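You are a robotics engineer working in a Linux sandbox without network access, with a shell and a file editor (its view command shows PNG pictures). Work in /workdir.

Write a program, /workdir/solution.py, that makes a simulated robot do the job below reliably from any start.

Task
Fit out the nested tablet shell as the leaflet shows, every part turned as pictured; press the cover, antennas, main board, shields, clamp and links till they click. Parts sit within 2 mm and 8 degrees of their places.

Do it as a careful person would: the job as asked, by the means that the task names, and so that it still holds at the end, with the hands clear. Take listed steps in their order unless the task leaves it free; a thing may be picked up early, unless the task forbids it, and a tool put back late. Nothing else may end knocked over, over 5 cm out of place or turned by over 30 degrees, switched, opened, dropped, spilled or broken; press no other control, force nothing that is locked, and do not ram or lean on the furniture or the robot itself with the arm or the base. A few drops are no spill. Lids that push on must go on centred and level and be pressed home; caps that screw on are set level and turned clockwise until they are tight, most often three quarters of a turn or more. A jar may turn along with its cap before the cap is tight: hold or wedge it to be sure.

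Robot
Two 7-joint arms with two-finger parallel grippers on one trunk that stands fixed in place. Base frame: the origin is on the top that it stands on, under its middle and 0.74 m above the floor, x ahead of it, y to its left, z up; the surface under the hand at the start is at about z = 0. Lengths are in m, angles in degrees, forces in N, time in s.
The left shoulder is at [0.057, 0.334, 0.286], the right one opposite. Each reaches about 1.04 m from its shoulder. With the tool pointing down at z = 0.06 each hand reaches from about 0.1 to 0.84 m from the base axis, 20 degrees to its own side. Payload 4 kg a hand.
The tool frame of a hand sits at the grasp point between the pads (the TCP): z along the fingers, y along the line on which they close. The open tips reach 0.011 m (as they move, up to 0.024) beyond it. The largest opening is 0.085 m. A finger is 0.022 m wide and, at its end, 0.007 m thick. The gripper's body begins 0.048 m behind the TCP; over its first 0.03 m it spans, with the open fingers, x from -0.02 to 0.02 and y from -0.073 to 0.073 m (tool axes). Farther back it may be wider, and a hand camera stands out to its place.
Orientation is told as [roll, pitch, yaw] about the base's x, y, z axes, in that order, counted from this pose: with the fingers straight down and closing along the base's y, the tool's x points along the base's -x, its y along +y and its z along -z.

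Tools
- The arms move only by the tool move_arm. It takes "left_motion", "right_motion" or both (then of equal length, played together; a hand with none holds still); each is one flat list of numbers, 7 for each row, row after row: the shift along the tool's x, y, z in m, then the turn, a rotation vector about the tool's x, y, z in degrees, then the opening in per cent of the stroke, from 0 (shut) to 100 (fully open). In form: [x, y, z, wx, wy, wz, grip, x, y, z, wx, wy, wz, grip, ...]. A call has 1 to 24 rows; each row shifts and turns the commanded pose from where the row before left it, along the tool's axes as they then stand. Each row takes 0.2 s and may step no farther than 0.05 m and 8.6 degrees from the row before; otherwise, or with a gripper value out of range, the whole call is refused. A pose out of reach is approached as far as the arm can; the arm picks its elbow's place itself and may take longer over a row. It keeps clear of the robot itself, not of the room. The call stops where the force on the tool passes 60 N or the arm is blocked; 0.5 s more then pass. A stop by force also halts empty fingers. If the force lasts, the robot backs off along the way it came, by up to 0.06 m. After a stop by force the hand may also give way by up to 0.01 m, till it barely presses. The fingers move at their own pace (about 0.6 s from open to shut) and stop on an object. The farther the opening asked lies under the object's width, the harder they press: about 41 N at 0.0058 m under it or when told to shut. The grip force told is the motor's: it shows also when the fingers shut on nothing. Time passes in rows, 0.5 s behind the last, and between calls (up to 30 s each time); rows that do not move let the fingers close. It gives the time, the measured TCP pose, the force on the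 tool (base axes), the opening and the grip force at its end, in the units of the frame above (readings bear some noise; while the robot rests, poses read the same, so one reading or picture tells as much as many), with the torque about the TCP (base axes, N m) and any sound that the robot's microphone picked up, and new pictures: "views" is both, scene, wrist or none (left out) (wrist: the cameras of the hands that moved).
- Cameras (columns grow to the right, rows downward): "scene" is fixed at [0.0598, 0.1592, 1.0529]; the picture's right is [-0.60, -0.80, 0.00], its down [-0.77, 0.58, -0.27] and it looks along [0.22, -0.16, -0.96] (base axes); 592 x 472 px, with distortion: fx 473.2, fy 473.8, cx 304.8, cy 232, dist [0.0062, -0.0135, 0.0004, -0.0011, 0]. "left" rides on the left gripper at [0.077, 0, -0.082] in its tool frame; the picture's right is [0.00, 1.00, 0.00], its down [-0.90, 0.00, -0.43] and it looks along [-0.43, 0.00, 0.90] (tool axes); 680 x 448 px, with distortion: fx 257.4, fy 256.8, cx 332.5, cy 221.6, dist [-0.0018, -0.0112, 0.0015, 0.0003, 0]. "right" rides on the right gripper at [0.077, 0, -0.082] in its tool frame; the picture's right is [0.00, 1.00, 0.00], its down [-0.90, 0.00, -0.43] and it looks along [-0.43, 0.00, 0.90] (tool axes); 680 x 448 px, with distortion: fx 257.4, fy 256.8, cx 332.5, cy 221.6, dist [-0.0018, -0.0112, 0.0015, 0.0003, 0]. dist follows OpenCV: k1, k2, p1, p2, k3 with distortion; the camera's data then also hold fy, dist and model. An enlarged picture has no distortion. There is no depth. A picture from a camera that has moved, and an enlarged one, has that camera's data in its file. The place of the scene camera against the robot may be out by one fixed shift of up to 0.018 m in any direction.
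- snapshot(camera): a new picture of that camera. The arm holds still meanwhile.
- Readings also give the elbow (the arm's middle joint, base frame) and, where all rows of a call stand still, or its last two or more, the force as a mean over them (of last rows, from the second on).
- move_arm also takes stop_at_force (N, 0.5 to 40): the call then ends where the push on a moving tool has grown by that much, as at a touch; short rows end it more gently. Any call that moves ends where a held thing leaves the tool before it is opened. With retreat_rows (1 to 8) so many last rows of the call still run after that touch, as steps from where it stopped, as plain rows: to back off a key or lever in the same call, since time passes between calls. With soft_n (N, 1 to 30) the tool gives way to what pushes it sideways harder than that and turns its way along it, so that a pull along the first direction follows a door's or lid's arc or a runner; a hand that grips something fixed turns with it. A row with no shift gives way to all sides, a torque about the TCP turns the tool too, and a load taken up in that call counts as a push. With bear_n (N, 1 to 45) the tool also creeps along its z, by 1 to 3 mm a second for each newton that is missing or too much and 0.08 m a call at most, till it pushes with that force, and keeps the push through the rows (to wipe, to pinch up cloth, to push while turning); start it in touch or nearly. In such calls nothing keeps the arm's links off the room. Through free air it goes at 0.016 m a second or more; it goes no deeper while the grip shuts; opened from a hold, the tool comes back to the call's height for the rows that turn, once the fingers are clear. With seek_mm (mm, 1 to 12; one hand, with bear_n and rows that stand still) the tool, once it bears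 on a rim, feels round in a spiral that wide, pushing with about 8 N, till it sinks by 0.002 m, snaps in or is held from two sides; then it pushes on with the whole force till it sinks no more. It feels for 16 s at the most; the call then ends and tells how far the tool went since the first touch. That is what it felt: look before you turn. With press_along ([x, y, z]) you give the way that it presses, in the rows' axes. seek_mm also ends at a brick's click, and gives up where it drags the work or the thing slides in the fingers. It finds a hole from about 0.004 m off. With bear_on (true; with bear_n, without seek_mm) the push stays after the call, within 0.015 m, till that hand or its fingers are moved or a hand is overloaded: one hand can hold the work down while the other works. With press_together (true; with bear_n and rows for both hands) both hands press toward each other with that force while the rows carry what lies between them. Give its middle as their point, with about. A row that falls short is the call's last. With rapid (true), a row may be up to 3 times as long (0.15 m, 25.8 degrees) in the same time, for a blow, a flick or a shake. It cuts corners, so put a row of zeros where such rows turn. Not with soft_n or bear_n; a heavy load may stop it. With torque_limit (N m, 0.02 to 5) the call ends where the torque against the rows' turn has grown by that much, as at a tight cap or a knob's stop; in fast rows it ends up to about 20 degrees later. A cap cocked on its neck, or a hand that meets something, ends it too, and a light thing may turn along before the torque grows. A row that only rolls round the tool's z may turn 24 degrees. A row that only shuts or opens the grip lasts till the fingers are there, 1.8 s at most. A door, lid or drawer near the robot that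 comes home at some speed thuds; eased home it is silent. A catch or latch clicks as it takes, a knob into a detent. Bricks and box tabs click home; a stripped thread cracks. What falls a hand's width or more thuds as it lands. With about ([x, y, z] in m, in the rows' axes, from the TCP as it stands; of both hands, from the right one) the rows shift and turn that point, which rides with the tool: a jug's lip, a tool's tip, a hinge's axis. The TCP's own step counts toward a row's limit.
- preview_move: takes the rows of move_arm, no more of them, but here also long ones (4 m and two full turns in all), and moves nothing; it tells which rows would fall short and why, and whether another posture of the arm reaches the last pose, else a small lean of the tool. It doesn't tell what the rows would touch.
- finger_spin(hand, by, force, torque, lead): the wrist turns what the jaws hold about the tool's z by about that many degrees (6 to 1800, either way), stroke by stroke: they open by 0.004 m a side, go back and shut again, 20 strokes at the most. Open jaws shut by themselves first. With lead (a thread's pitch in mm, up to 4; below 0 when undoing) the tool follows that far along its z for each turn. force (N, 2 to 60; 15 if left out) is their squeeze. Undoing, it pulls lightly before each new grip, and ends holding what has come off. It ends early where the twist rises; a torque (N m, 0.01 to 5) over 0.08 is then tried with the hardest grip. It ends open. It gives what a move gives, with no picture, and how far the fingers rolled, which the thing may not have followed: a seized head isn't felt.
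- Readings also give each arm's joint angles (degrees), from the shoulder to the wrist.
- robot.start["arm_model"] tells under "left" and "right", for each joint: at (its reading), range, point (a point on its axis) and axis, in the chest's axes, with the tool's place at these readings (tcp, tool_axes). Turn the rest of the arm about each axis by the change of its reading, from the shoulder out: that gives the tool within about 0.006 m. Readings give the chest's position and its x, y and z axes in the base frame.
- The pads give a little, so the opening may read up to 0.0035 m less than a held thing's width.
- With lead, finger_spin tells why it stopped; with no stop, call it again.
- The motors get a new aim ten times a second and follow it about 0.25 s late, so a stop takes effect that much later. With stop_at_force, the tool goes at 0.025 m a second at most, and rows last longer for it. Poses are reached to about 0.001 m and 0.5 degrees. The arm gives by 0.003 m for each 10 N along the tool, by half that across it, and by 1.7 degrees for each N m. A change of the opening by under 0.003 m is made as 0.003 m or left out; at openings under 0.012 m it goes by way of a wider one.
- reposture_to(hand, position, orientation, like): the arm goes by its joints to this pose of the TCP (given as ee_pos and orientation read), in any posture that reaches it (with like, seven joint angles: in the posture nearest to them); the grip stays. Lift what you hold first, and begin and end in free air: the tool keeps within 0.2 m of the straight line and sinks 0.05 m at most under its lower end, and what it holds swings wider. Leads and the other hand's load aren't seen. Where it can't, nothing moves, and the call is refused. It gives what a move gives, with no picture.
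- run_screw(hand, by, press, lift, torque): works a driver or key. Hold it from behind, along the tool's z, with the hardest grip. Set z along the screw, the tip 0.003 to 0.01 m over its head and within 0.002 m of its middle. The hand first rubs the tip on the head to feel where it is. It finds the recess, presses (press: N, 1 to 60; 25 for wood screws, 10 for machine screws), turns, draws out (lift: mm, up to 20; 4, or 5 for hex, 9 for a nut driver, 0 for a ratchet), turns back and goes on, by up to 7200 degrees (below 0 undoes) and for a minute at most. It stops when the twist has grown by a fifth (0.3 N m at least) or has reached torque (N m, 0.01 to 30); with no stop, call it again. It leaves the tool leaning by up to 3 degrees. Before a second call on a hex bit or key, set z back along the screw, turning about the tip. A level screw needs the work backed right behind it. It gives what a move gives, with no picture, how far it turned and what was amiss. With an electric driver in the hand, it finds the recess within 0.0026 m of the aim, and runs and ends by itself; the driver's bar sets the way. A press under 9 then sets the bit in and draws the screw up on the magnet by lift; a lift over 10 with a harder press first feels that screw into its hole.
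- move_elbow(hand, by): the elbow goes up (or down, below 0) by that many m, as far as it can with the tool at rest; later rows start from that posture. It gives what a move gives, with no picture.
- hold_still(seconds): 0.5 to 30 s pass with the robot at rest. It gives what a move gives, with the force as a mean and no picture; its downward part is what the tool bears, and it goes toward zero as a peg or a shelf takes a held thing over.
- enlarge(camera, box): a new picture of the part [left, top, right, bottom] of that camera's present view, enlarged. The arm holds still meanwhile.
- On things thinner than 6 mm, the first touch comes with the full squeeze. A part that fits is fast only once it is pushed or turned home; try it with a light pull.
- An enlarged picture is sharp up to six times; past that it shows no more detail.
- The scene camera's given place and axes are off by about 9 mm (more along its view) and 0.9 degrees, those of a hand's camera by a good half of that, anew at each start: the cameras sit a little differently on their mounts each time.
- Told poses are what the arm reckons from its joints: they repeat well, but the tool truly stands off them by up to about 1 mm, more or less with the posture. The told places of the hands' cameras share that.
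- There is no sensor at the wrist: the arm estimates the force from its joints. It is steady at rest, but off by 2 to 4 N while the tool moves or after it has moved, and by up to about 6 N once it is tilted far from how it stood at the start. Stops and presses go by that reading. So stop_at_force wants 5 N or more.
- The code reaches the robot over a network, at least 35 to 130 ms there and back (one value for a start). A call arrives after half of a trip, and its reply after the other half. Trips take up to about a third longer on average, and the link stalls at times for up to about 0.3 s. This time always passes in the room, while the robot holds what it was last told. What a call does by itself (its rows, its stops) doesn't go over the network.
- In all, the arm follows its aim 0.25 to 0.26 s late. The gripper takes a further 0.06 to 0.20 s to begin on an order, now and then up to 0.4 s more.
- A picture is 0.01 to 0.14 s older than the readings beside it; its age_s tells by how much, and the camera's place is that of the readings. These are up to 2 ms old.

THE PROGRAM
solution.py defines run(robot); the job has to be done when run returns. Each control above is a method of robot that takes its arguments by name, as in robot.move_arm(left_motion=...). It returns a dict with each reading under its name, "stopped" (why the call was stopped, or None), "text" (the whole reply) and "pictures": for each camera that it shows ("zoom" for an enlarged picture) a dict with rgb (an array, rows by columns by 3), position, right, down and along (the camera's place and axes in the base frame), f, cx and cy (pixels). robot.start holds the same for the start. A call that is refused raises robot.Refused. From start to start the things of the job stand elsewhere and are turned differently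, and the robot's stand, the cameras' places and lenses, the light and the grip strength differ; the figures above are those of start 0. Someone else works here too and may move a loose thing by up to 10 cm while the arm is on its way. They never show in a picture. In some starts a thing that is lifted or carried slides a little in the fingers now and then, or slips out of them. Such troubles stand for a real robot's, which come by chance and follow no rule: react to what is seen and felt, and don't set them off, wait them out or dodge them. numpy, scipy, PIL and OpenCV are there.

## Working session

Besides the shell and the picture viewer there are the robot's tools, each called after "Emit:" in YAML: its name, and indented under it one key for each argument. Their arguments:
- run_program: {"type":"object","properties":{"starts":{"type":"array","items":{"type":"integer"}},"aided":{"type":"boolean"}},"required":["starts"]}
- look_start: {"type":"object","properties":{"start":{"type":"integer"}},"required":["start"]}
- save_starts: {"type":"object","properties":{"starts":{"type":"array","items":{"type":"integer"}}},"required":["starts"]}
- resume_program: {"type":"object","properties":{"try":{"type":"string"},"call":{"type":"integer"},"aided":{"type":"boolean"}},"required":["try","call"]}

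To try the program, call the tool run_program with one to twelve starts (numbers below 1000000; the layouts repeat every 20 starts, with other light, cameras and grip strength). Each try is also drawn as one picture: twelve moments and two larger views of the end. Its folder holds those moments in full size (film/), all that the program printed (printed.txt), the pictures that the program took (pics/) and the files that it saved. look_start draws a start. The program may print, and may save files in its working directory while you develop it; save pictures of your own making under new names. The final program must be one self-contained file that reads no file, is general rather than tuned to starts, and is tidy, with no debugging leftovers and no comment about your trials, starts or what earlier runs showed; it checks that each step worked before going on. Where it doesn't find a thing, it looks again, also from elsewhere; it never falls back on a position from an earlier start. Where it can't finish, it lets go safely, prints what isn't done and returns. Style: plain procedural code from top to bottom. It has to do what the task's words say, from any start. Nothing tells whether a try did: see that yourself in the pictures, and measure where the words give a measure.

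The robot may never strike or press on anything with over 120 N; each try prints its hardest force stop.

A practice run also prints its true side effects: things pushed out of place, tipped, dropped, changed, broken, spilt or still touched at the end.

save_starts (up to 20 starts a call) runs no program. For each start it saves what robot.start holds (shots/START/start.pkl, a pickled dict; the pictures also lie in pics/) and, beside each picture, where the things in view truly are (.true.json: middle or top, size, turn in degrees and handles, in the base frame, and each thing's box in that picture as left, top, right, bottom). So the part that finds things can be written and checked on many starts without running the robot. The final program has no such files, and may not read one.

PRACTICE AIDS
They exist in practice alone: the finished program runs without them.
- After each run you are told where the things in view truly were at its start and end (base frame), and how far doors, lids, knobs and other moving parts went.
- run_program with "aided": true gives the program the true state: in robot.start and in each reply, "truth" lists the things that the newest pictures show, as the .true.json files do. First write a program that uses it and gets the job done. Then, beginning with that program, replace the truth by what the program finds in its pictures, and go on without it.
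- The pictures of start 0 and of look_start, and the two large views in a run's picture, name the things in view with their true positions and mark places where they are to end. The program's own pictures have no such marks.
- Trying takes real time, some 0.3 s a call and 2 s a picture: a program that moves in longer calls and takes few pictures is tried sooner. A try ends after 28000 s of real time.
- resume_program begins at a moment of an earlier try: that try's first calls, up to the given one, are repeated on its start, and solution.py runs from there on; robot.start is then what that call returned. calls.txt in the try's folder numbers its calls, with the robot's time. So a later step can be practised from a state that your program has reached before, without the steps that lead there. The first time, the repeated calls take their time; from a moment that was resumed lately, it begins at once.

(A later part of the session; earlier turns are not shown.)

```bash
cd /workdir; cat src/c_parts.py
```

```text
# ---------------------------------------------------------------- what the parts look like

# A mark is a block or disc of one colour, in the axes that its part has when fitted, with z = 0 at the part's foot.
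Mark = namedtuple("Mark", "x y half_x half_y bottom top colour round")
# The first mark of a kind is its body. 'period' is the least turn after which it looks the same, 'skirt' is how far
# its foot hangs down round the stand that it lies on, 'handle' is where to grip it if the body is too thin,
# 'ribbon' tells that one dangles from it, and 'slant' is the shift and turn of the marks against its frame.
Kind = namedtuple("Kind", "name size period marks skirt handle ribbon slant", defaults=[0.0, None, False, (0,) * 6])

MAT, TABLE, SHELL_GREY = (150, 160, 172), (60, 90, 80), (62, 62, 70)
BLACK, STEEL, WHITE, CREAM = (48, 47, 46), (180, 175, 172), (215, 210, 208), (215, 205, 180)
BEIGE, GOLD, ORANGE, RED = (170, 157, 132), (175, 150, 85), (195, 105, 50), (180, 52, 50)


def block(x, y, length, width, bottom, top, colour):
    return Mark(x, y, length / 2, width / 2, bottom, top, colour, False)


def patch(x, y, length, width, height, colour):
    return block(x, y, length, width, height, height, colour)


def disc(x, y, diameter, bottom, top, colour):
    return Mark(x, y, diameter / 2, diameter / 2, bottom, top, colour, True)


def shield(name, width, colour):
    holes = [disc(x, y * (width / 2 - 4), 1.2, 3, 3, BLACK) for x in (-10, 10) for y in (-1, 1)]
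    return Kind(name, (28, width, 3), 180, (block(0, 0, 28, width, 0, 3, colour), *holes), skirt=2.0)


CHARGING_BOARD = Kind("charging board", (25, 44, 3), 360, (
    block(0, 0, 25, 44, 0, 1.4, (40, 38, 36)), block(5.5, 17.9, 12.6, 6.4, 1.4, 2.6, BEIGE),
    block(-7.2, 14.4, 8.4, 13, 1.4, 2.6, STEEL), block(-2.3, 0.2, 7, 14.4, 1.4, 2.6, STEEL),
    block(-8.5, -14.5, 6.2, 13, 1.4, 2.6, BEIGE), block(6.8, -18, 9.8, 6.4, 1.4, 2.6, STEEL),
    block(9.1, 0, 7.6, 8.6, 1.4, 3, STEEL), block(-9.1, 0, 3.6, 12.5, 1.4, 2.4, CREAM),
    disc(8.3, 11.5, 5.5, 1.4, 1.4, BEIGE), disc(8.3, -11.5, 5.5, 1.4, 1.4, BEIGE), disc(-1.1, -18.1, 4.6, 1.4, 2, STEEL)),
    ribbon=True)
COVER = Kind("port cover", (12, 30, 5), 180, (
    block(0, 0, 12, 30, 0, 5, (215, 205, 192)), disc(0, 12, 2.6, 5, 5, STEEL), disc(0, -12, 2.6, 5, 5, STEEL)))
SPEAKER = Kind("speaker", (20, 30, 6), 180, (
    block(0, 0, 19.7, 29.7, 0.8, 5.2, BLACK), block(0, 0, 15, 23, 5.5, 6, STEEL), patch(0, 0, 10.6, 18.4, 6, (58, 60, 68)),
    patch(0, 0, 6, 14, 6, STEEL)))
MOTOR = Kind("motor", (12, 12, 5), 0, (disc(0, 0, 12, 0, 5, STEEL), disc(0, 0, 8.8, 5, 5, RED)))
JACK = Kind("headphone jack", (14, 12, 6), 360, (
    block(0, 0, 14, 12, 0, 6, (70, 155, 80)), patch(0, 2.45, 5.2, 7.1, 6, BLACK),
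    *[patch(x, -4.3, 2.6, 2.8, 6, GOLD) for x in (-4.6, 0, 4.6)]))
KEYS = Kind("volume keys", (24, 12, 6), 360, (
    block(0, -1.7, 24, 8.6, 0, 6, ORANGE), *[block(x, 4.3, 10.8, 3.4, 1, 5, STEEL) for x in (-5.9, 5.9)]))
FRONT_CAMERA = Kind("front camera", (12, 12, 6), 90, (
    block(0, 0, 12, 12, 0, 4.5, BLACK), disc(0, 0, 7.8, 6, 6, STEEL), disc(0, 0, 3.9, 6, 6, (35, 65, 150))))
REAR_CAMERA = Kind("rear camera", (14, 14, 6), 90, (
    block(0, 0, 14, 14, 0, 5.5, (200, 155, 50)), patch(0, 0, 8, 8, 6, (225, 200, 125))))
ANTENNA = Kind("antenna", (26, 14, 5), 180, (
    block(0, 0, 26, 14, 0, 5, (62, 100, 175)), *[patch(x, 0, 1.3, 9.3, 5, GOLD) for x in (-9, -4.5, 0, 4.5, 9)],
    *[patch(x, y, 4.5, 1.3, 5, GOLD) for x, y in ((-6.75, 4), (-2.25, -4), (2.25, 4), (6.75, -4))]))
MAIN_BOARD = Kind("main board", (50, 88, 4), 360, (
    block(0, 0, 50, 88, 0, 1.6, (35, 100, 55)), block(-17, 0, 16, 14, 1.6, 4, STEEL),
    block(21.5, 0, 7, 14, 1.6, 4, CREAM), block(20, 33, 5.2, 8.2, 1.6, 2.5, CREAM),
    block(20, -33, 5.2, 8.2, 1.6, 2.5, CREAM), patch(-3, 24, 26, 24, 3.5, STEEL), patch(-3, 24, 23.3, 21.3, 3.5, BLACK),
    patch(-3, -22, 26, 16, 3.5, STEEL), patch(-3, -22, 23.3, 13.3, 3.5, BLACK)),
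    handle=block(0, 0, 50, 14, 0, 2.2, STEEL))
LARGE_SHIELD = shield("large shield", 26, (205, 202, 198))
SMALL_SHIELD = shield("small shield", 18, (200, 112, 55))
CLAMP = Kind("ribbon clamp", (10, 24, 6), 180, (
    block(0, 0, 10, 24, 0, 6, (210, 180, 45)), disc(0, 9, 2.6, 6, 6, STEEL), disc(0, -9, 2.6, 6, 6, STEEL)))
CELL = Kind("battery cell", (90, 44, 4), 360, (
    block(0, 0, 89.6, 43.6, 0, 4, (170, 168, 168)), block(-40.1, 0, 9.4, 43.6, 0, 4, (205, 140, 35)),
    patch(4.55, 0, 74.2, 38.3, 4, WHITE), patch(4.55, -4.7, 74.2, 1.45, 4, (55, 90, 160))))
LINK = Kind("battery link", (39, 12, 4), 360, (
    block(0, 0, 39, 12, 2, 4, RED), block(-15, 0, 9, 12, 0, 4, BLACK), patch(15.3, 0, 5.6, 9.1, 4, STEEL)),
    skirt=1.0)
TUMBLED_LINKS = (
    Kind(LINK.name, (12, 39, 4), 360, (block(0, 0, 12, 39, 0, 2.5, RED), block(0, 15, 12, 9, 0, 3, BLACK))),
    Kind(LINK.name, (4, 39, 12), 360, (block(0, 0, 2.5, 39, 0, 12, RED), block(0, 15, 4, 9, 0, 12, BLACK))))


def postures(kind):
    """A part as it looks upright and, if it is small enough to tumble, upside down and on its side.
    Lying so, it is a block that is to be turned over about y: about its long side or, if it is too thin to stand, its short one."""
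    height, body = kind.size[2], kind.marks[0]
    (across, along), thickness = sorted(kind.size[:2], reverse=height < 4), body.top - body.bottom
    if len(kind.marks) == 1 or max(kind.size) > 40:
        return [kind]
    if kind is LINK:
        return [kind, *TUMBLED_LINKS]
    colour = BLACK if kind is REAR_CAMERA else body.colour
    underside = block(0, 0, across, along, height - body.top, height - body.bottom, colour)._replace(round=body.round)
    found = [kind, Kind(kind.name, (across, along, height), min(kind.period, 180), (underside,))]
    if thickness >= 4:
        found.append(Kind(kind.name, (thickness, along, across), 180, (block(0, 0, thickness, along, 0, across, body.colour),)))
    if kind is KEYS:
        buttons = [block(0, y, 4.6, 10.8, 8.4, across, STEEL) for y in (-5.9, 5.9)]
        found.append(found[-1]._replace(marks=(block(0, 0, thickness, along, 0, 8.4, ORANGE), *buttons)))
    return found


def turn_from(kind, frame, goal):
    """The least turn after which a part at one frame looks as it would at the other."""
    return wrap(yaw_of(relative(frame, goal)), kind.period) if kind.period else 0.0


def aligned(kind, frame, model):
    """Of the frames at which a part looks the same as at this one, the one that is turned most like the model."""
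    return nudged(frame, [0, 0, 0, 0, 0, yaw_of(relative(frame, model)) + turn_from(kind, model, frame)])


def topmost_marks(kind, points):
    """The number of the mark that shows at each point from above, or -1 beside the part."""
    numbers = np.full(points.shape[:-1], -1)
    for number, mark in enumerate(kind.marks):
        x, y = np.abs(points[..., 0] - mark.x) / mark.half_x, np.abs(points[..., 1] - mark.y) / mark.half_y
        numbers[(np.hypot(x, y) if mark.round else np.maximum(x, y)) < 1] = number
    return numbers


def paint(kind, points, ground):
    return np.array([mark.colour for mark in kind.marks] + [ground], np.float32)[topmost_marks(kind, points)]


def rim_of(mark, spacing):
    """Points along a mark's outline and the outward directions there."""
    if mark.round:
        angles = np.linspace(0, 2 * np.pi, max(8, int(6.3 * mark.half_x / spacing)), endpoint=False)
        normals = np.column_stack([np.cos(angles), np.sin(angles)])
        return [mark.x, mark.y] + normals * mark.half_x, normals
    points, normals, half = [], [], np.array([mark.half_x, mark.half_y])
    for normal in np.array([(1.0, 0), (-1, 0), (0, 1), (0, -1)]):
        span = half @ np.abs(normal[::-1]) - 0.5
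        count = round(2 * span / spacing)
        for along in (np.arange(count) + 0.5) / max(count, 1) * 2 * span - span:
            points.append([mark.x, mark.y] + normal * half + normal[::-1] * along)
            normals.append(normal)
    return np.array(points), np.array(normals)


@lru_cache(maxsize=None)
def edges_of(kind):
    """Where the colour changes: points at the edges' tops, outward directions, and how far the sides go down."""
    found = []
    for number, mark in enumerate(kind.marks):
        points, normals = rim_of(mark, max(0.7, max(kind.size) / 40))
        inner, outer = (points + normals * step for step in (-0.2, 0.2))
        shows = (topmost_marks(kind, inner) == number) & (topmost_marks(kind, outer) < number)
        shows &= np.any(paint(kind, inner, MAT) != paint(kind, outer, MAT), axis=-1)
        beside = np.array([other.top for other in kind.marks] + [0])[topmost_marks(kind, outer)]
        depths = mark.top - np.clip(beside, mark.bottom, mark.top)
        found += [(*point, mark.top, *normal, 0, depth)
                  for point, normal, depth in zip(points[shows], normals[shows], depths[shows])]
    found, slant = np.array(found), nudged(ORIGIN, kind.slant)
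    return outward(slant, found[:, :3]), found[:, 3:6] @ slant.axes.T, found[:, 6]


# ---------------------------------------------------------------- finding parts in pictures

def tones(colours):
    """Brightness and two hues, such that more or less light only shifts the first."""
    red, green, blue = np.moveaxis(np.log(colours + 20), -1, 0)
    return np.stack([(red + green + blue) / 6, red - blue, green - (red + blue) / 2], -1).astype(np.float32)


def spot_parts(view, kind, middle, half, ground, count):
    """The likeliest rough frames of a part, with their scores, in a square round the middle frame and in its plane."""
    pitch = np.clip(max(kind.size) / 30, 0.8, 2.0)
    grid = plan_grid(half + max(kind.size), half + max(kind.size), pitch / 2)[:-1, :-1]
    colours, inside = sample(view, outward(middle, grid + UP * kind.size[2]))
    colours[~inside] = np.median(colours[inside], axis=0) if inside.any() else 0
    picture = tones(cv2.resize(colours, None, fx=0.5, fy=0.5, interpolation=cv2.INTER_AREA))
    radius = np.hypot(*kind.size[:2]) / 2 + 4
    yaws = np.arange(0, kind.period or 1, 6.0 if max(kind.size) > 35 else 10.0)
    fits = []
    for yaw in yaws:
        points = plan_grid(radius, radius, pitch) @ turn("z", yaw)
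        pattern = tones(cv2.GaussianBlur(paint(kind, points, ground), (0, 0), 0.7))
        mask = np.all(np.abs(points[..., :2]) < np.array(kind.size[:2]) / 2 + 3.5, -1).astype(np.float32)
        pattern = (pattern - pattern[mask > 0].mean(0)) * mask[..., None]
        spread = cv2.filter2D((picture ** 2).sum(-1), -1, mask) - (cv2.filter2D(picture, -1, mask) ** 2).sum(-1) / mask.sum()
        match = sum(cv2.filter2D(picture[..., n], -1, pattern[..., n]) for n in range(3))
        fits.append(2 * match / (np.maximum(spread, 0) + (pattern ** 2).sum()))
    best, which, places = np.max(fits, axis=0), np.argmax(fits, axis=0), grid[::2, ::2] + [pitch / 4, pitch / 4, 0]
    best[np.abs(places).max(-1) > half] = -1
    found = []
    for _ in range(count):
        at = np.unravel_index(best.argmax(), best.shape)
        found.append((best[at], compose(middle, level_frame(*places[at], yaws[which[at]]))))
        best[np.linalg.norm(places - places[at], axis=-1) < min(kind.size[:2])] = -1
    return found


def edge_profiles(view, kind, frame, offsets):
    """How sharply, beyond the grain, the colour changes across each edge of the part, and how each edge shifts as it moves."""
    points, normals, depths = edges_of(kind)
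    eye = inward(frame, view.camera.origin)
    side_shows = np.sum((eye - points) * normals, -1) > 0
    points = points - np.outer(depths * side_shows, UP)
    colours, inside = sample(view, outward(frame, points[:, None] + offsets[:, None] * normals[:, None]))
    step = offsets[1] - offsets[0]
    blur = max(0.12, 0.8 * np.linalg.norm(eye) / view.focal[0])
    slope = gaussian_filter1d(np.log(colours + 20), blur / step, axis=1, order=1) * 2.5 * blur / step
    rays = points - eye
    facing = normals - np.outer(np.sum(rays * normals, -1) / rays[:, 2], UP)
    strength, seen = np.linalg.norm(slope, axis=-1) * inside, inside[:, len(offsets) // 2]
    grain = min(2 * np.percentile(strength, 25), 0.07)
    return np.maximum(strength - grain, 0)[seen], np.hstack([facing, np.radians(np.cross(points, facing))])[seen]


def slide_onto_edges(view, kind, frame, shift, angle):
    """Tries all shifts and turns of the part in its own plane, up to these sizes, and gives the best."""
    step, radius = 0.1, np.hypot(*kind.size[:2]) / 2
    count = int((1.5 * shift + np.radians(angle) * radius) / step) + 6
    strength, rates = edge_profiles(view, kind, frame, np.arange(-count, count + 1) * step)
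    if not len(strength):
        return frame
    strength = maximum_filter1d(strength / (strength + 0.15), 3, axis=1)
    shifts = np.arange(-shift, shift + 0.01, 0.25)
    turns = np.linspace(-angle, angle, 2 * int(np.radians(angle) * radius / 0.3) + 3) if kind.period else [0.0]
    tries = np.stack(np.meshgrid(shifts, shifts, turns), -1).reshape(-1, 3)
    scores = sum(row[np.rint(tries @ rate[[0, 1, 5]] / step).astype(int) + count] for row, rate in zip(strength, rates))
    x, y, yaw = tries[np.argmax(scores)]
    return nudged(frame, [x, y, 0, 0, 0, yaw])


def settle_on_edges(views, kind, frame, freedom):
    """Fits the frame to the nearest edges, as far as 'freedom' lets it shift and turn; also gives the share that fit."""
    offsets = np.linspace(-1.5, 1.5, 61)
    freedom = np.array(freedom, float) * [1, 1, 1, 1, 1, kind.period > 0] + 1e-3
    total = np.zeros(6)
    for width in (0.45, 0.35, 0.25, 0.25):
        strength, rates = map(np.concatenate, zip(*[edge_profiles(view, kind, frame, offsets) for view in views]))
        peaks = (strength >= maximum_filter1d(strength, 3, axis=1)) & (strength > 0.04)
        worth = peaks * strength / (strength + 0.15) * np.exp(-0.5 * (offsets / width) ** 2)
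        misses, weights = offsets[worth.argmax(1)], worth.max(1, initial=0) / 0.3 ** 2
        change = np.linalg.solve(rates.T * weights @ rates + np.diag(freedom ** -2),
                                 rates.T @ (weights * misses) - total * freedom ** -2)
        frame, total = nudged(frame, change), total + change
    fitting = np.sum((weights > 0) & (np.abs(misses) < 0.26))
    return frame, fitting / max(len(misses), 0.6 * len(views) * len(edges_of(kind)[0]))


def fit_part(view, kind, guess, shift, angle):
    """The part's frame near a guess in the same plane, and the share of its edges that the picture bears out."""
    frame = slide_onto_edges(view, kind, guess, shift, angle)
    frame = slide_onto_edges(view, kind, frame, 1.0, 2.0)
    return settle_on_edges([view], kind, frame, (2, 2, 0, 0, 0, 3))


def either_way(kind, frame):
    """The frame, and those turns of it in which the part has much the same outline and yet looks different."""
    step = 90 if np.ptp(kind.size[:2]) < 3 else 180
    return [nudged(frame, [0, 0, 0, 0, 0, yaw]) for yaw in range(0, kind.period or 1, step)]


def edge_support(view, kind, frame, facing=None):
    """How strongly the picture shows edges just where the part would have them: all, or those that face one way."""
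    offsets = np.linspace(-1.0, 1.0, 21)
    strength, rates = edge_profiles(view, kind, frame, offsets)
    if facing is not None:
        strength = strength[rates[:, :2] @ facing > 0.7]
    worth = strength / (strength + 0.1) * np.exp(-0.5 * (offsets / 0.35) ** 2)
    return worth.max(1).sum() / max(len(worth), 1)


def vagueness(views, kind, frame):
    """By how much pictures fail to show what tells a part from its likes: the marks on it or, if it is plain, all its sides."""
    if len(kind.marks) == 1:
        sides = [[edge_support(view, kind, frame, facing) for facing in ((1, 0), (-1, 0), (0, 1), (0, -1))] for view in views]
        return max(0.6 - np.min(sides, axis=1).mean(), 0)
    contrast = np.ptp(tones(np.array([mark.colour for mark in kind.marks])), axis=0).max()
    marks = max(edge_support(view, kind._replace(marks=kind.marks[1:]), frame) for view in views)
    return max(min(0.35 + contrast, 0.62) - marks, 0)


def colour_miss(view, kind, frame):
    """How far the part's colours lie from those in the picture, whatever the light; marks too fine to show don't count."""
    points = plan_grid(kind.size[0] / 2, kind.size[1] / 2, max(kind.size) / 60).reshape(1, -1, 3)
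    numbers = topmost_marks(kind, points)
    points[..., 2] = np.array([mark.top for mark in kind.marks])[numbers]
    colours, inside = sample(view, outward(frame, points))
    pixel = np.linalg.norm(frame.origin - view.camera.origin) / view.focal[0]
    shown = {}
    for number, mark in enumerate(kind.marks):
        if np.sum(inside & (numbers == number)) > 20 and min(mark.half_x, mark.half_y) > 2 * pixel:
            shown.setdefault(mark.colour, []).extend(colours[inside & (numbers == number)])
    if not shown:
        return np.inf
    lit = np.minimum(np.geomspace(0.3, 2.2, 21)[:, None, None] * list(shown), 255)
    misses = tones(np.array([np.median(seen, axis=0) for seen in shown.values()])) - tones(lit)
    return np.linalg.norm(misses, axis=-1).mean(-1).min()
```

```bash
cd /workdir; cat src/d_plan.py
```

```text
# ---------------------------------------------------------------- the leaflet's steps

# A part's place in the shell's frame, the height of the brackets round it, the hand's yaw
# against it (0 closes the fingers across the shell) and, if it clicks, where along it to press.
Seat = namedtuple("Seat", "kind x y level brackets closing press yaw", defaults=[None, 0])

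SEATS = [
    Seat(CHARGING_BOARD, 102.5, 0, 0, 2.5, 0),
    Seat(COVER, 108.5, 0, 2.0, 0, 0, press=-2),
    Seat(SPEAKER, 90, 53, 0, 2.5, 90),
    Seat(SPEAKER, 90, -53, 0, 2.5, 90),
    Seat(MOTOR, 48, -62, 0, 2.5, 90),
    Seat(JACK, 48, 63, 0, 2.5, 90),
    Seat(KEYS, -16, 63, 0, 2.5, 90),
    Seat(FRONT_CAMERA, -96, -59, 0, 2.5, 90),
    Seat(REAR_CAMERA, -96, 59, 0, 2.5, 90),
    Seat(ANTENNA, -62, 59, 0, 2.5, 90, press=0),
    Seat(ANTENNA, -62, -59, 0, 2.5, 90, press=0),
    Seat(MAIN_BOARD, -73, 0, 1.5, 4.0, 90, press=0),
    Seat(LARGE_SHIELD, -76, 24, 2.7, 0, 0, press=0),
    Seat(SMALL_SHIELD, -76, -22, 2.7, 0, 0, press=0),
    Seat(CLAMP, -37, 0, 0.3, 2.5, 0, press=0),
    Seat(CELL, 19, 31, 0, 2.5, 0),
    Seat(CELL, 19, -31, 0, 2.5, 0),
    Seat(LINK, -38, 33, 3.0, 0, 0, press=-5),
    Seat(LINK, -38, -33, 3.0, 0, 0, press=-5),
]


def frame_of(seat):
    return level_frame(seat.x, seat.y, seat.level, seat.yaw)


# ---------------------------------------------------------------- planning, in the shell's frame

# How a part is held: the hand's yaw against it and its lean, the fingertips' middle in the part's
# frame, the part's width there, and how far above its goal the fingers have to let it go.
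Grip = namedtuple("Grip", "yaw lean tips width drop")
# One carry of a part by one hand.
Carry = namedtuple("Carry", "cost hand kind start goal grip")

TABLE_LEVEL, MAT_LEVEL, STAND_LEVEL = -FLOOR, 5 - FLOOR, 13 - FLOOR
PLATE_LEVEL, STOP_LEVEL, RIM_LEVEL = -2.0, 5.0, 8.0
BENCH_HALF, MAT_HALF, NEST_HALF, INNER_HALF = np.array([(600, 300), (121, 117), (133, 88), (115.4, 70.4)])
RELIEF_PITCH = 0.5
FINGER_WIDTH, FINGER_THICKNESS, PLAY = 22.0, 7.0, 6.0
# From so far above its tip on, a finger has a narrower back that makes it thicker.
BACK_HEIGHT, BACK_WIDTH, BACK_THICKNESS = 6.5, 15.0, 13.5
SHUT_TIPS = np.vstack([*plan_grid(FINGER_WIDTH / 2 + 1, FINGER_THICKNESS + 1, 1.0),
                       *plan_grid(BACK_WIDTH / 2, BACK_THICKNESS, 1.0) + UP * BACK_HEIGHT])
SAFE_BITE, DEEP_BITE = 3.4, 4.0
LEANS = (0, -10, 10, -15, 15, -20, 20, -25, 25, -30, -35)
TURNING_LEAN = 66.0
RESTING_COST = 4.0
BAYS = [seat for seat in SEATS if seat.kind is CELL]


def shell_relief(fitted):
    """A map of how high the nest with its stops, the shell and the parts already in it stand over the shell's floor."""
    points = plan_grid(*NEST_HALF, RELIEF_PITCH)
    spread = np.abs(points[..., :2])
    outside, at_stops = (spread - INNER_HALF).max(-1), (spread.min(-1) < 13) | np.all(spread > [91, 46], -1)
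    relief = np.select([outside <= 0, outside < 3.5, at_stops & (outside < 12)], [0.0, RIM_LEVEL, STOP_LEVEL], PLATE_LEVEL)
    for boss in BOSSES:
        relief[np.linalg.norm(points[..., :2] - boss[:2], axis=-1) < 3] = boss[2]
    for seat in SEATS:
        local = points - [seat.x, seat.y, 0]
        beyond = np.abs(local[..., :2]) - np.array(seat.kind.size[:2]) / 2
        arm = 5.2 if min(seat.kind.size[:2]) >= 20 else 3.0
        brackets = (beyond.min(-1) > -arm) & (np.abs(beyond.max(-1) - 1.1) < 0.8)
        relief = np.maximum(relief, seat.brackets * brackets)
        if seat in fitted:
            near = beyond.max(-1) < 0.1
            tops = np.array([mark.top for mark in seat.kind.marks] + [0])[topmost_marks(seat.kind, local[near] * 0.99)]
            relief[near] = np.maximum(relief[near], seat.level + tops)
    return relief


def relief_cells(points):
    return np.rint((np.clip(points[..., :2], -BENCH_HALF, BENCH_HALF) + BENCH_HALF) / RELIEF_PITCH).astype(np.int32)


def bench_relief(job, current):
    """The shell's map with the bench round it: the mats, the stands, and on them the parts whose turn has not come."""
    relief = np.pad(shell_relief(job.fitted), np.outer((BENCH_HALF - NEST_HALF)[::-1] / RELIEF_PITCH, [1, 1]).astype(int),
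                    constant_values=TABLE_LEVEL)
    for mat in job.mats:
        cv2.fillConvexPoly(relief, relief_cells(outward(mat, corners(*MAT_HALF + 1))), MAT_LEVEL)
    for seat, stand in job.stands.items():
        length, width, height = seat.kind.size
        if seat in job.fitted or seat is current:
            length, width, height = length - 5, width - 5, 0
        cv2.fillConvexPoly(relief, relief_cells(outward(stand, corners(length / 2, width / 2))), STAND_LEVEL + height)
    return relief


def depth_in_ground(relief, frame, points):
    """How deep points of a frame lie in what is below them."""
    places = outward(frame, points)
    cells = relief_cells(places)
    return relief[cells[..., 1], cells[..., 0]] - places[..., 2]


def finger_points(width):
    """Points all over the lower ends of the fingers, on their way from open to shut on a part of this width."""
    half = FINGER_WIDTH / 2 + 0.8
    rim = [(x, 0) for x in np.linspace(-half, half, 25)] + [(x, z) for x in (-half, half) for z in range(1, 12)]
    points = [(x, y, z) for x, z in rim for y in np.linspace(0.8, FINGER_THICKNESS + PLAY / 2 + 0.5, 11)]
    points += [(x, y, BACK_HEIGHT) for x in np.linspace(-BACK_WIDTH / 2, BACK_WIDTH / 2, 9)
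               for y in np.linspace(FINGER_THICKNESS, BACK_THICKNESS + PLAY / 2, 6)]
    return np.array([(x, side * (width / 2 + y), z) for x, y, z in points for side in (-1, 1)])


def best_grip(kind, start, goal, yaw, lean, relief):
    """Slides the fingers along the part to where they get the deepest hold that fits at both ends; with its cost."""
    body, axes = kind.handle or kind.marks[0], turn("z", yaw)
    length, width = abs([2 * body.half_x, 2 * body.half_y, 0] @ axes[:, 0]), abs(kind.size @ axes[:, 1])
    middle = axes[:, 0] * ([body.x, body.y, 0] @ axes[:, 0])
    needed = min(SAFE_BITE, body.top + 1.2)
    side = np.linspace(-0.5, 0.5, 41) * (2 if body.round else length - 1)
    shifts = np.arange(-round(length / 2 + 8), round(length / 2 + 8) + 0.1, 0.5)
    points = middle + (finger_points(width) @ turn("y", lean).T + np.outer(shifts, [1, 0, 0])[:, None]) @ axes.T
    at_start, at_goal = (depth_in_ground(relief, end, points).max(1) + 0.3 for end in (start, goal))
    along, sine, cosine = side - shifts[:, None], np.sin(np.radians(lean)), np.cos(np.radians(lean))
    outside = (np.abs(along) * cosine - FINGER_WIDTH / 2 + 1) / max(abs(sine), 0.01)
    underside = np.maximum(-along * sine / cosine, np.where(along * sine < 0, 100.0 * (outside > 0), outside))
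    lowest = np.percentile(underside, min(100 * 5 / np.ptp(side), 50), axis=1)
    height = np.maximum(np.clip(at_goal, body.top - lowest - DEEP_BITE, body.top - lowest - needed), at_start)
    bite, drop = body.top - lowest - height, np.maximum(at_goal - height, 0)
    depths = np.clip(body.top - underside - height[:, None], 1e-6, 3)
    off_centre = np.abs(depths @ side / depths.sum(1))
    costs = (0.4 * (DEEP_BITE - bite) + 3 * np.maximum(needed - bite, 0) + 0.5 * drop + off_centre / 12
             + np.abs(shifts) / 100 + 100 * (bite < 0.5) + 100 * (drop > 4.8))
    best = costs.argmin()
    tips = middle + axes[:, 0] * shifts[best] + UP * height[best]
    return costs[best], Grip(yaw, lean, tips, width, drop[best])


def gripping(hand, frame, grip):
    """The pose of the hand that holds a part at this frame of the base."""
    tips = compose(frame, tool_frame(Pose(grip.tips, grip.yaw, grip.lean)))
    return pose_of(tips._replace(origin=outward(tips, [0, 0, -tip_reach(hand, grip.width)])))


def strain(hand, frame, grip):
    """How awkward it is for a hand to hold a part at this frame; without end if it cannot."""
    pose = gripping(hand, compose(hand.shell, frame), grip)
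    if not (within_reach(hand, pose) and abs(pose.roll) < 30 and min(LEANS) - 1 < pose.lean < max(LEANS) + 10):
        return np.inf
    return max(np.linalg.norm(wrist_from_shoulder(hand, pose)) - 620, 0) / 60 + abs(pose.roll) / 10


def carries(hands, kind, frame, goal, closings, relief):
    """The ways in which one hand can carry a part to a goal, cheapest first."""
    found = []
    starts = [compose(frame, level_frame(0, 0, 0, spin)) for spin in range(0, 360, kind.period or 30)]
    for hand in hands:
        for yaw in [closing + flip for closing in closings for flip in (0, 180)]:
            kept = 0
            for lean in LEANS:
                rough = Grip(yaw, lean, np.zeros(3), 20.0, 0.0)
                if kept >= 3 or strain(hand, goal, rough) == np.inf:
                    continue
                ends = [unwound(hand, gripping(hand, compose(hand.shell, end), rough)).yaw for end in (*starts, goal)]
                swings = np.abs(np.array(ends[:-1]) - ends[-1]) / (30 if kind.ribbon else 200)
                swings += np.abs(np.array(ends[:-1]) - hand.pose.yaw) / 1000 + 0.4 * hand.parked
                efforts = swings + [strain(hand, start, rough) for start in starts]
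                kept += efforts.min() < np.inf
                for number in np.argsort(efforts)[:1 if lean else 4]:
                    if efforts[number] < np.inf:
                        cost, grip = best_grip(kind, starts[number], goal, yaw, lean, relief)
                        cost += strain(hand, starts[number], grip) + strain(hand, goal, grip) + swings[number]
                        cost += abs(lean) / 8 + 2 * bool(lean and kind.skirt) + 2 * any(kind.slant)
                        found.append(Carry(cost, hand, kind, starts[number], goal, grip))
    return sorted((carry for carry in found if carry.cost < 50), key=lambda carry: carry.cost)


def resting_places(job, seat, frame, relief):
    """Where a part can be put down, to take it anew: its own stand, and where a battery bay bears all its quarters."""
    kind = seat.kind
    if seat in job.stands and np.linalg.norm(job.stands[seat].origin - frame.origin) > 5:
        yield job.stands[seat]
    outline = plan_grid(kind.size[0] / 2 - 0.5, kind.size[1] / 2 - 0.5, 0.5)
    for bay in () if kind.ribbon else BAYS:
        for yaw in range(0, kind.period or 1, 45):
            ground = depth_in_ground(relief, level_frame(bay.x, bay.y, 0, yaw), outline)
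            borne = outline[(ground > ground.max() - 0.1) & np.all(np.abs(outline[..., :2]) > 2, -1)]
            if len(np.unique(borne[:, :2] > 0, axis=0)) == 4:
                yield level_frame(bay.x, bay.y, ground.max(), yaw)


def bad_omen(carry, failed):
    """The added cost of a carry for being like one in which the fingers did not get hold of the part."""
    between = abs(wrap(yaw_of(carry.start) + carry.grip.yaw - yaw_of(failed.start) - failed.grip.yaw))
    same = between < 20 and carry.hand is failed.hand and carry.grip.lean == failed.grip.lean
    return 2.5 * (abs(wrap(between, 180)) < 20) + 2.0 * same


def slanted(kind, frame, closing, share):
    """A tilted part as fingers meet it that close with only a share of its slope: the block round it, and that block's frame."""
    spin = turn("z", closing)[:, 0] * (1 - share) * pose_of(compose(frame, tool_frame(Pose(ORIGIN.origin, closing)))).roll
    box = np.vstack([corners(kind.size[0] / 2, kind.size[1] / 2, z) for z in (0, kind.marks[0].top)]) @ small_turn(spin).T
    low, high = box.min(0), box.max(0)
    slant = (*-(low + high)[:2] / 2, -low[2], *spin)
    return (kind._replace(size=(*(high - low)[:2], kind.size[2]), period=360, slant=slant),
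            compose(frame, relative(nudged(ORIGIN, slant), ORIGIN)))


def routes(job, seat, kind, frame, closings):
    """First carries that bring a part toward its seat: straight there, or by way of a resting place."""
    hands, relief = job.hands, job.relief
    options = carries(hands, kind, frame, frame_of(seat), {seat.closing} & {*closings}, relief)
    if len(options) < 2 or options[0].cost > RESTING_COST or job.failed:
        for place in resting_places(job, seat, frame, relief):
            onward = carries(hands, seat.kind, place, frame_of(seat), [seat.closing], relief)
            if onward:
                options += [carry._replace(cost=carry.cost + onward[0].cost + RESTING_COST)
                            for carry in carries(hands, kind, frame, place, closings, relief)]
    return options


def plan(job, seat, frame):
    """The ways to set out with a part, best first. One that leans on something may be held slanted, as it lies."""
    closings = [0, 90] if max(seat.kind.size) < 40 else [seat.closing]
    options = routes(job, seat, seat.kind, frame, closings)
    if tilt_of(frame) > 5 and (job.failed or all(carry.cost > RESTING_COST for carry in options)):
        for closing, share in product(closings, (0, 0.5)):
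            options += routes(job, seat, *slanted(seat.kind, frame, closing, share), [closing])
    return sorted(options, key=lambda carry: carry.cost + sum(bad_omen(carry, failed) for failed in job.failed))


def on_table(kind, frame):
    return lowest_level(frame, kind.size) < TABLE_LEVEL + 2


def spot_on_top(kind, frame, relief):
    """A level frame on a part, near its middle, at which shut fingertips touch it and nothing beside it."""
    options = []
    for offset, yaw in product(plan_grid(6, 6, 2.0).reshape(-1, 3), yaw_of(frame) + np.array([0, 90, 45, 135])):
        spot = level_frame(*outward(frame, offset + UP * kind.size[2]), yaw)
        options.append((np.linalg.norm(offset) + 10 * max(depth_in_ground(relief, spot, SHUT_TIPS).max() + 1, 0), spot))
    return min(options, key=lambda option: option[0])[1]


def spot_behind(kind, frame, goal, relief):
    """The level frame on the ground from which shut fingertips push a part to a goal, if they have room there."""
    x, y, _ = goal.origin - frame.origin
    way = level_frame(*frame.origin, np.degrees(np.arctan2(y, x)))
    top = inward(way, outward(frame, plan_grid(kind.size[0] / 2, kind.size[1] / 2, 1.0) + UP * kind.marks[0].top))
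    back, _, height = min(top[np.abs(top[..., 1]) < FINGER_THICKNESS + 1], key=lambda point: point[0])
    spot = nudged(way, [back - FINGER_WIDTH / 2 - 2.5, 0, 0, 0, 0, 0])
    ground = depth_in_ground(relief, spot, SHUT_TIPS).max()
    return nudged(spot, [0, 0, ground, 0, 0, 0]) if ground < height - 0.5 else None


def roomier_place(job, seat, frame):
    """Where a part can be slid to, over level ground, so that the fingers get room round it; not a way that it has resisted."""
    kind, relief = seat.kind, job.relief
    start = at_level(levelled(frame), lowest_level(frame, kind.size))
    foot, surround = (plan_grid(kind.size[0] / 2 + margin, kind.size[1] / 2 + margin, 1.0) for margin in (0, 12))
    grips, options = [Grip(seat.closing + flip, 0, ORIGIN.origin, 20.0, 0.0) for flip in (0, 180)], []
    for direction in range(0, 360, 15):
        in_way = np.sum(depth_in_ground(relief, start, foot) > 1.2)
        for distance in np.arange(2, 20 + 2 * max(kind.size), max(2, max(kind.size) / 12)):
            place = nudged(start, [*turn("z", direction)[:, 0] * distance, 0, 0, 0])
            before, in_way = in_way, np.sum(depth_in_ground(relief, place, foot) > 1.2)
            cost = np.minimum(np.abs(depth_in_ground(relief, place, surround)), 4).mean() + distance / 300
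            cost += min(best_grip(kind, place, frame_of(seat), seat.closing, 0, relief)[0] / 8, 2)
            cost += min(2, *(strain(hand, place, grip) for hand in job.hands for grip in grips))
            cost += 2 * sum(np.linalg.norm(place.origin - goal.origin) < 0.7 * distance for goal in job.slides)
            cost += 4 * (on_table(kind, frame) and not spot_behind(kind, frame, place, relief))
            options.append((cost + 9 * (in_way > before) + 3 * (distance < 7), place))
            if in_way > before:
                break
    return min(options, key=lambda option: option[0])[1]


def swing_for(shape):
    """How far a part is swung to turn it over: onto its side or, if it is too thin to stand, past the point where it falls."""
    return 90 if shape.size[2] >= 4 else 102


def turning_grip(shape):
    """The steeply leaning grip that stands a part on its side. Only the fingers' low corners hold the part,
    so far toward one edge that the other edge will come down to the ground with the fingers' other corners."""
    half, tip_edge = shape.size[0] / 2, turn("y", TURNING_LEAN)[:, 0] * FINGER_WIDTH
    overhang = tip_edge[0] + 0.5 + (tip_edge[2] + shape.size[2]) / np.tan(np.radians(swing_for(shape)))
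    corner = np.array([0.8 if shape.marks[0].round else min(half - 1.8, overhang - half), 0, 0.3])
    return Grip(0, TURNING_LEAN, corner - tip_edge / 2, shape.size[1], 0.0)


def stood_up(shape, frame, grip):
    """Where a part from this frame is once the hand has swung it over, with its fingers on the ground."""
    axes = frame.axes @ turn("y", -swing_for(shape))
    tips = frame.origin + UP * np.sin(np.radians(swing_for(shape) - TURNING_LEAN)) * FINGER_WIDTH / 2
    return Frame(tips - axes @ grip.tips, axes)


def turner(hands, shape, place):
    """A hand that can stand up a part which lies at this frame of the shell, if any, and the frame from which it would."""
    grip = turning_grip(shape)
    for hand in sorted(hands, key=lambda each: each.parked):
        park(hand)
    for hand, spin in product(hands, (0, 180)):
        start = compose(hand.shell, nudged(place, [0, 0, 0, 0, 0, spin]))
        flat, upright = (gripping(hand, frame, grip) for frame in (start, stood_up(shape, start, grip)))
        if can_follow(hand, [flat, raised(flat, 20), raised(upright, 20), upright]):
            return hand, start
    return None, None


def turning_seat(job, shape):
    """Where a tumbled part is turned over: in a battery bay, askew toward an arm that can lean there with some to spare."""
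    for bay, yaw in product(BAYS[::-1], (-45, 45, -60, 60, -30, 30, -75, 75, -15, 15, 0)):
        seat = Seat(shape, bay.x, bay.y, CELL.size[2] * (bay in job.fitted), 0, 90, yaw=yaw)
        if all(turner(job.hands, shape, frame_of(seat._replace(yaw=yaw + off)))[0] for off in (-5, 5)):
            return seat
    raise Trouble(f"there is no place to turn the {shape.name} over")
```

```bash
cd /workdir; cat src/e_look.py
```

```text
# ---------------------------------------------------------------- looking for a part

LEAFLET_FOOT = 190.0
MAT_SQUARES = [(side * x, y) for side in (-1, 1) for x, y in ((225, -110), (400, -110), (400, 70), (225, 70))]
BENCH_SQUARES = np.array([(x, y) for x in range(-400, 401, 200) for y in (-110, 80)])
# The levels at which a loose part may lie, and the colour round it there.
GROUNDS = ((STAND_LEVEL, MAT), (MAT_LEVEL, MAT), (TABLE_LEVEL, TABLE), (3.0, SHELL_GREY))


def overlook(hands, x, y, half, yaw):
    """A sharp picture, from as straight above as a hand gets, of a square of the bench; x, y and yaw are the shell's."""
    choices = [(hand, viewpoints(hand, outward(hand.shell, [x, y, 0]), yaw_of(hand.shell) + yaw, 1.9 * half, ahead=12))
               for hand in hands]
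    choices = [(min(cost for cost, _ in options) + hand.parked, hand, options) for hand, options in choices if options]
    for _, hand, options in sorted(choices, key=lambda choice: choice[0]):
        try:
            take_turn(hand, hands)
            go_to_look(hand, options)
        except OutOfSight:
            continue
        square = [x, y, 0] + corners(half + 35, half + 35)
        return [(hand, close_view(hand, outward(hand.shell, square)), outward(hand.shell, [x, y, 0]), half)]
    return []


def survey(hands, squares, half, yaw):
    return [picture for x, y in squares for picture in overlook(hands, x, y, half, yaw)]


def within(place, half):
    return np.all(np.abs(place.origin[:2]) < half)


def possible(place, level):
    """Whether a part can lie at this frame of the shell, on ground of this level: not on the leaflet, nor under the shell."""
    return place.origin[1] < LEAFLET_FOOT and (level >= 0 or not within(place, INNER_HALF))


def candidates(kind, pictures, grounds):
    """The likeliest frames of a part in these pictures, in the shell's frame, with their scores."""
    spots = [(score, frame, hand, view) for hand, view, middle, half in pictures for level, colour in grounds
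             for score, frame in spot_parts(view, kind, level_frame(*middle + UP * (level - kind.skirt), 0), half + 20, colour, 3)
             if score > 0.2 and possible(relative(hand.shell, frame), level)]
    found = []
    for score, frame, hand, view in sorted(spots, key=lambda spot: -spot[0])[:12 * len(grounds)]:
        for guess in either_way(kind, frame):
            frame, support = fit_part(view, kind, guess, 2.0, 7.0)
            flaws = colour_miss(view, kind, frame) + vagueness([view], kind, frame)
            found.append((1.5 * score + 0.7 * support - 2 * flaws, relative(hand.shell, frame)))
    return found


def overlap(kind, frame, other_kind, other_frame):
    """Whether, seen from above, the middle of one of two parts lies in the other."""
    return any(np.all(np.abs(inward(levelled(outer), inner.origin)[:2]) < np.array(size[:2]) / 2 + 3)
               for size, outer, inner in ((kind.size, frame, other_frame), (other_kind.size, other_frame, frame)))


def find_mat(pictures, side):
    """The frame of the light blue mat on one side of the shell; of each spot the dullest picture counts, for the glare."""
    grid = plan_grid(330, 330, 2.0) + [side * 330, -20, MAT_LEVEL]
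    layers = [sample(view, outward(hand.shell, grid)) for hand, view, _, _ in pictures]
    blue = np.min([np.where(inside, colours[..., 2], np.inf) for colours, inside in layers], axis=0)
    return spot_rectangle(np.where(blue < np.inf, blue, TABLE[2]), grid, MAT_HALF, {0: 1.0, 12: 0.0}, 1.0)[1]


def find_stands(job):
    """Looks over both mats and notes where the part for each seat lies; big parts come first, as small ones show in them."""
    pictures = survey(job.hands, MAT_SQUARES, 100, 0)
    job.mats = [find_mat(pictures, side) for side in (-1, 1)]
    found = [(score + kind.size[0] * kind.size[1] / 4000, kind, frame) for kind in dict.fromkeys(seat.kind for seat in SEATS)
             for score, frame in candidates(kind, pictures, GROUNDS[:1]) if score > 0.2]
    for _, kind, frame in sorted(found, key=lambda candidate: -candidate[0]):
        seats = [seat for seat in SEATS if seat.kind is kind and seat not in job.stands]
        if seats and not any(overlap(kind, frame, seat.kind, stand) for seat, stand in job.stands.items()):
            job.stands[seats[0]] = frame


def depths_under(kind, place, relief):
    """How deep the points of a part's foot would lie in what is known to be at this frame of the shell."""
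    return depth_in_ground(relief, place, plan_grid(kind.size[0] / 2 - 1, kind.size[1] / 2 - 1, 1.0))


def search(job, seat, last):
    """Where a part may be, in any posture: close to where it was last, farther round that, and then anywhere on the bench.
    A match counts less where something else is known to lie, and for each look that was taken there in vain."""
    rounds = [(BENCH_SQUARES, 100, 270), (BENCH_SQUARES + [60, -60], 100, 90), (BENCH_SQUARES - [60, -60], 100, 180)]
    if last is not None:
        rounds[:0] = [([last[:2]], 60, 0), (last[:2] + corners(70, 70)[:, :2], 70, 90)]
    twins, tried = [frame_of(other) for other in job.fitted if other.kind is seat.kind], []

    def near(frame, others):
        return sum(np.linalg.norm((frame.origin - other.origin)[:2]) < min(seat.kind.size[:2]) * 0.7 for other in others)

    for squares, half, yaw in rounds:
        pictures, found = survey(job.hands, squares, half, yaw), []
        for number, shape in enumerate(postures(seat.kind)):
            for score, frame in candidates(shape, pictures, GROUNDS[min(number, 1):]):
                taken = np.median(depths_under(shape, frame, job.relief)) > min(3.5, 1 - frame.origin[2])
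                found.append((score - 0.2 * number - 0.5 * taken - 0.3 * near(frame, tried), frame))
        earlier = len(tried)
        for score, frame in sorted(found, key=lambda candidate: -candidate[0]):
            if score > 0.35 and len(tried) - earlier <= min(len(squares), 3) and not near(frame, twins + tried[earlier:]):
                tried.append(frame)
                yield frame


# ---------------------------------------------------------------- measuring a part

def view_of(hand, kind, frame, margin):
    outline = corners(kind.size[0] / 2 + margin, kind.size[1] / 2 + margin, kind.size[2])
    return close_view(hand, outward(frame, outline))


def triangulate(views, kind, frames):
    """Slides a part's frame in each of two pictures along its line of sight, to where the two come nearest."""
    tops = np.array([outward(frame, UP * kind.size[2]) for frame in frames])
    sights = tops - [view.camera.origin for view in views]
    shares = np.linalg.lstsq(sights.T * [1, -1], tops[1] - tops[0], rcond=None)[0]
    return [frame._replace(origin=frame.origin + share * sight) for frame, share, sight in zip(frames, shares, sights)]


def fit_in_both(views, kind, guesses, shift, angle, tilt=4.0):
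    """How well two pictures bear out the part, and its frame in space."""
    frames = triangulate(views, kind, [fit_part(view, kind, guess, shift, angle)[0] for view, guess in zip(views, guesses)])
    frame = frames[0]._replace(origin=(frames[0].origin + frames[1].origin) / 2)
    offsets = [np.clip(frame.origin - seen.origin, -0.8, 0.8) for seen in frames]
    views = [SimpleNamespace(**{**vars(view), "camera": view.camera._replace(origin=view.camera.origin + offset)})
             for view, offset in zip(views, offsets)]
    for _ in range(2):
        frame, support = settle_on_edges(views, kind, frame, (2, 2, 2, tilt, tilt, 3))
    return support - 2 * max(min(colour_miss(view, kind, frame) for view in views) - 0.25, 0), frame


def fits_from(views, kind, frame, shift, angle):
    """A fit from this frame on, and further ones as long as it is promising and still tilts over."""
    for _ in range(5):
        before, (support, frame) = frame, fit_in_both(views, kind, [frame, frame], shift, angle)
        yield support, frame
        if support < 0.42 or tilt_of(relative(before, frame)) < 1:
            break
        shift, angle = 2.0, 3.0


def plane_of_print(views, kind, guess):
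    """The frame near a guess, at any height and tilt, on whose top two pictures show the same print."""
    def print_in(view, points):
        grey = np.log(sample(view, outward(top, points))[0].mean(-1) + 20)
        return cv2.GaussianBlur(grey, (0, 0), 1.5) - cv2.GaussianBlur(grey, (0, 0), 8)

    def by_cell(values):
        return cv2.resize(values, (9, 9), interpolation=cv2.INTER_AREA).reshape(81, -1)

    top = levelled(nudged(guess, [0, 0, kind.size[2], 0, 0, 0]))
    grid, eye = plan_grid(0.35 * kind.size[0], 0.35 * kind.size[1], 0.25), inward(top, views[0].camera.origin)
    rays, heights = (eye - grid) / eye[2], np.arange(-30, 30.1, 0.4)
    first, others = print_in(views[0], grid), (print_in(views[1], grid + height * rays) for height in heights)
    likeness = np.hstack([by_cell(first * other) / (by_cell(first ** 2 + other ** 2) + 1e-4) for other in others])
    tilts, levels = plan_grid(40, 40, 2.0).reshape(-1, 3), np.arange(-12, 12.1, 0.6)
    normals = small_turn(tilts)[..., 2]
    scores = sum(np.interp((np.outer(levels, normals[:, 2]) - normals @ point) / (normals @ ray), heights, row)
                 for point, ray, row in zip(by_cell(grid), by_cell(rays), likeness))
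    level, tilt = np.unravel_index(scores.argmax(), scores.shape)
    return nudged(nudged(top, [0, 0, levels[level], *tilts[tilt]]), [0, 0, -kind.size[2], 0, 0, 0])


def fits_near(views, kind, guess):
    """Fits of a part: first as it is thought to lie, then anywhere near there at any height, turn and tilt."""
    def spot(view, middle):
        return max((spot_parts(view, kind, middle, 16, colour, 1)[0] for colour in (MAT, TABLE, SHELL_GREY)),
                   key=lambda found: found[0])[1]

    yield from fits_from(views, kind, guess, 5.0, 9.0)
    if max(kind.size) > 50:
        for frame in either_way(kind, spot(views[0], plane_of_print(views, kind, guess))):
            yield from fits_from(views, kind, frame, 4.0, 7.0)
    spots = [spot(view, level_frame(*guess.origin, 0)) for view in views]
    top = np.mean([outward(frame, UP * kind.size[2]) for frame in triangulate(views, kind, spots)], axis=0)
    for tilt, count in ((0, 1), (12, 6), (26, 10), (40, 12)):
        for flat, direction in product(either_way(kind, spots[0]), np.arange(count) * 360 / count):
            axes = small_turn(turn("z", direction) @ [tilt, 0, 0]) @ flat.axes
            yield from fits_from(views, kind, Frame(top - axes @ UP * kind.size[2], axes), 2.0, 6.0 + tilt / 5)


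def on_stand(kind, place):
    return abs(place.origin[2] + kind.skirt - STAND_LEVEL) < 1.8 and tilt_of(place) < 5 and not within(place, NEST_HALF)


def implausibility(kind, place, relief):
    """What speaks against a part at this frame of the shell: it would be sunk into something, or hang in the air."""
    depths = depths_under(kind, place, relief)
    return 0.15 * max(np.percentile(depths, 80) - kind.skirt - 1.5, 0) + 0.04 * max(-depths.max() - 3, 0)


def recognise(views, kind, guess, shell, relief):
    """The first of a part's postures that two pictures bear out near the guess, and its frame there."""
    for shape in postures(kind):
        best = (0.67, None, None)
        for support, frame in fits_near(views, shape, guess):
            score, place = support - 2 * vagueness(views, shape, frame), relative(shell, frame)
            if shape is not kind:
                score -= implausibility(shape, place, relief) + on_stand(shape, place)
            elif support < 0.85 and not on_stand(kind, place):
                score -= implausibility(kind, place, relief)
            best = max(best, (score, support, frame), key=lambda fit: fit[0])
            if best[0] > 0.85:
                break
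        if best[1]:
            return shape, come_to_rest(views, shape, shell, *best[1:])
    raise Missing(f"the {kind.name} is not there")


def come_to_rest(views, kind, shell, support, frame):
    """The frame without the tilt and height that are only the pictures' error."""
    flat = level_frame(*(outward(frame, UP * kind.size[2]) - UP * kind.size[2]), yaw_of(frame))
    flat_support, flat = fit_in_both(views, kind, [flat, flat], 2.0, 4.0, tilt=0.0)
    if flat_support < support - 0.12 or tilt_of(frame) > 12:
        return frame
    in_shell = within(relative(shell, flat), INNER_HALF)
    levels = FLOOR + np.array([0.0] if in_shell else [STAND_LEVEL - kind.skirt, MAT_LEVEL, TABLE_LEVEL])
    level = levels[np.abs(levels - flat.origin[2]).argmin()]
    return at_level(levelled(flat), level if abs(level - flat.origin[2]) < 1.8 else flat.origin[2])


def look_twice(hand, kind, guess, yaw):
    """Close pictures of a part from two sides."""
    options = viewpoints(hand, guess.origin, yaw, CLEAR_HEIGHT + max(kind.size) / 2)
    go_to_look(hand, options)
    first = view_of(hand, kind, guess, 16)

    def parallax(pose):
        sights = guess.origin - [first.camera.origin, outward(tool_frame(pose), hand.mount.origin)]
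        return np.linalg.norm(np.subtract(*(sights / sights[:, 2:])))

    go_to_look(hand, [(cost + abs(unwound(hand, pose).yaw - hand.pose.yaw) / 30 + 60 * max(0.38 - parallax(pose), 0), pose)
                      for cost, pose in options if parallax(pose) > 0.2])
    return [first, view_of(hand, kind, guess, 16)]


def examine(hand, kind, guess, yaw, relief):
    """A part's posture and its frame in the base."""
    return recognise(look_twice(hand, kind, guess, yaw), kind, guess, hand.shell, relief)


def confirm(hand, kind, frame):
    """Looks at the part once more from between the open fingers."""
    seen, support = fit_part(view_of(hand, kind, frame, 8), kind, frame, 2.5, 2.0)
    if support < 0.4:
        raise Missing(f"the {kind.name} is no longer there")
    return seen._replace(origin=(seen.origin + frame.origin) / 2)


def sight_shell(hand):
    """The shell's frame as the camera finds it from here, which takes out the arm's error in this posture."""
    view = close_view(hand, outward(hand.shell, corners(125, 78)))
    numbers, rays = find_bosses(view, hand.shell, 3.0)

    def misses(change):
        found = boss_misses(view.camera, nudged(hand.shell, change), numbers, rays).ravel() / 0.06
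        return np.concatenate([found, change / [1, 1, 0.4, 0.08, 0.08, 0.2]])

    if not len(numbers):
        return hand.shell
    return nudged(hand.shell, least_squares(misses, np.zeros(6), loss="soft_l1", f_scale=2.0).x)
```

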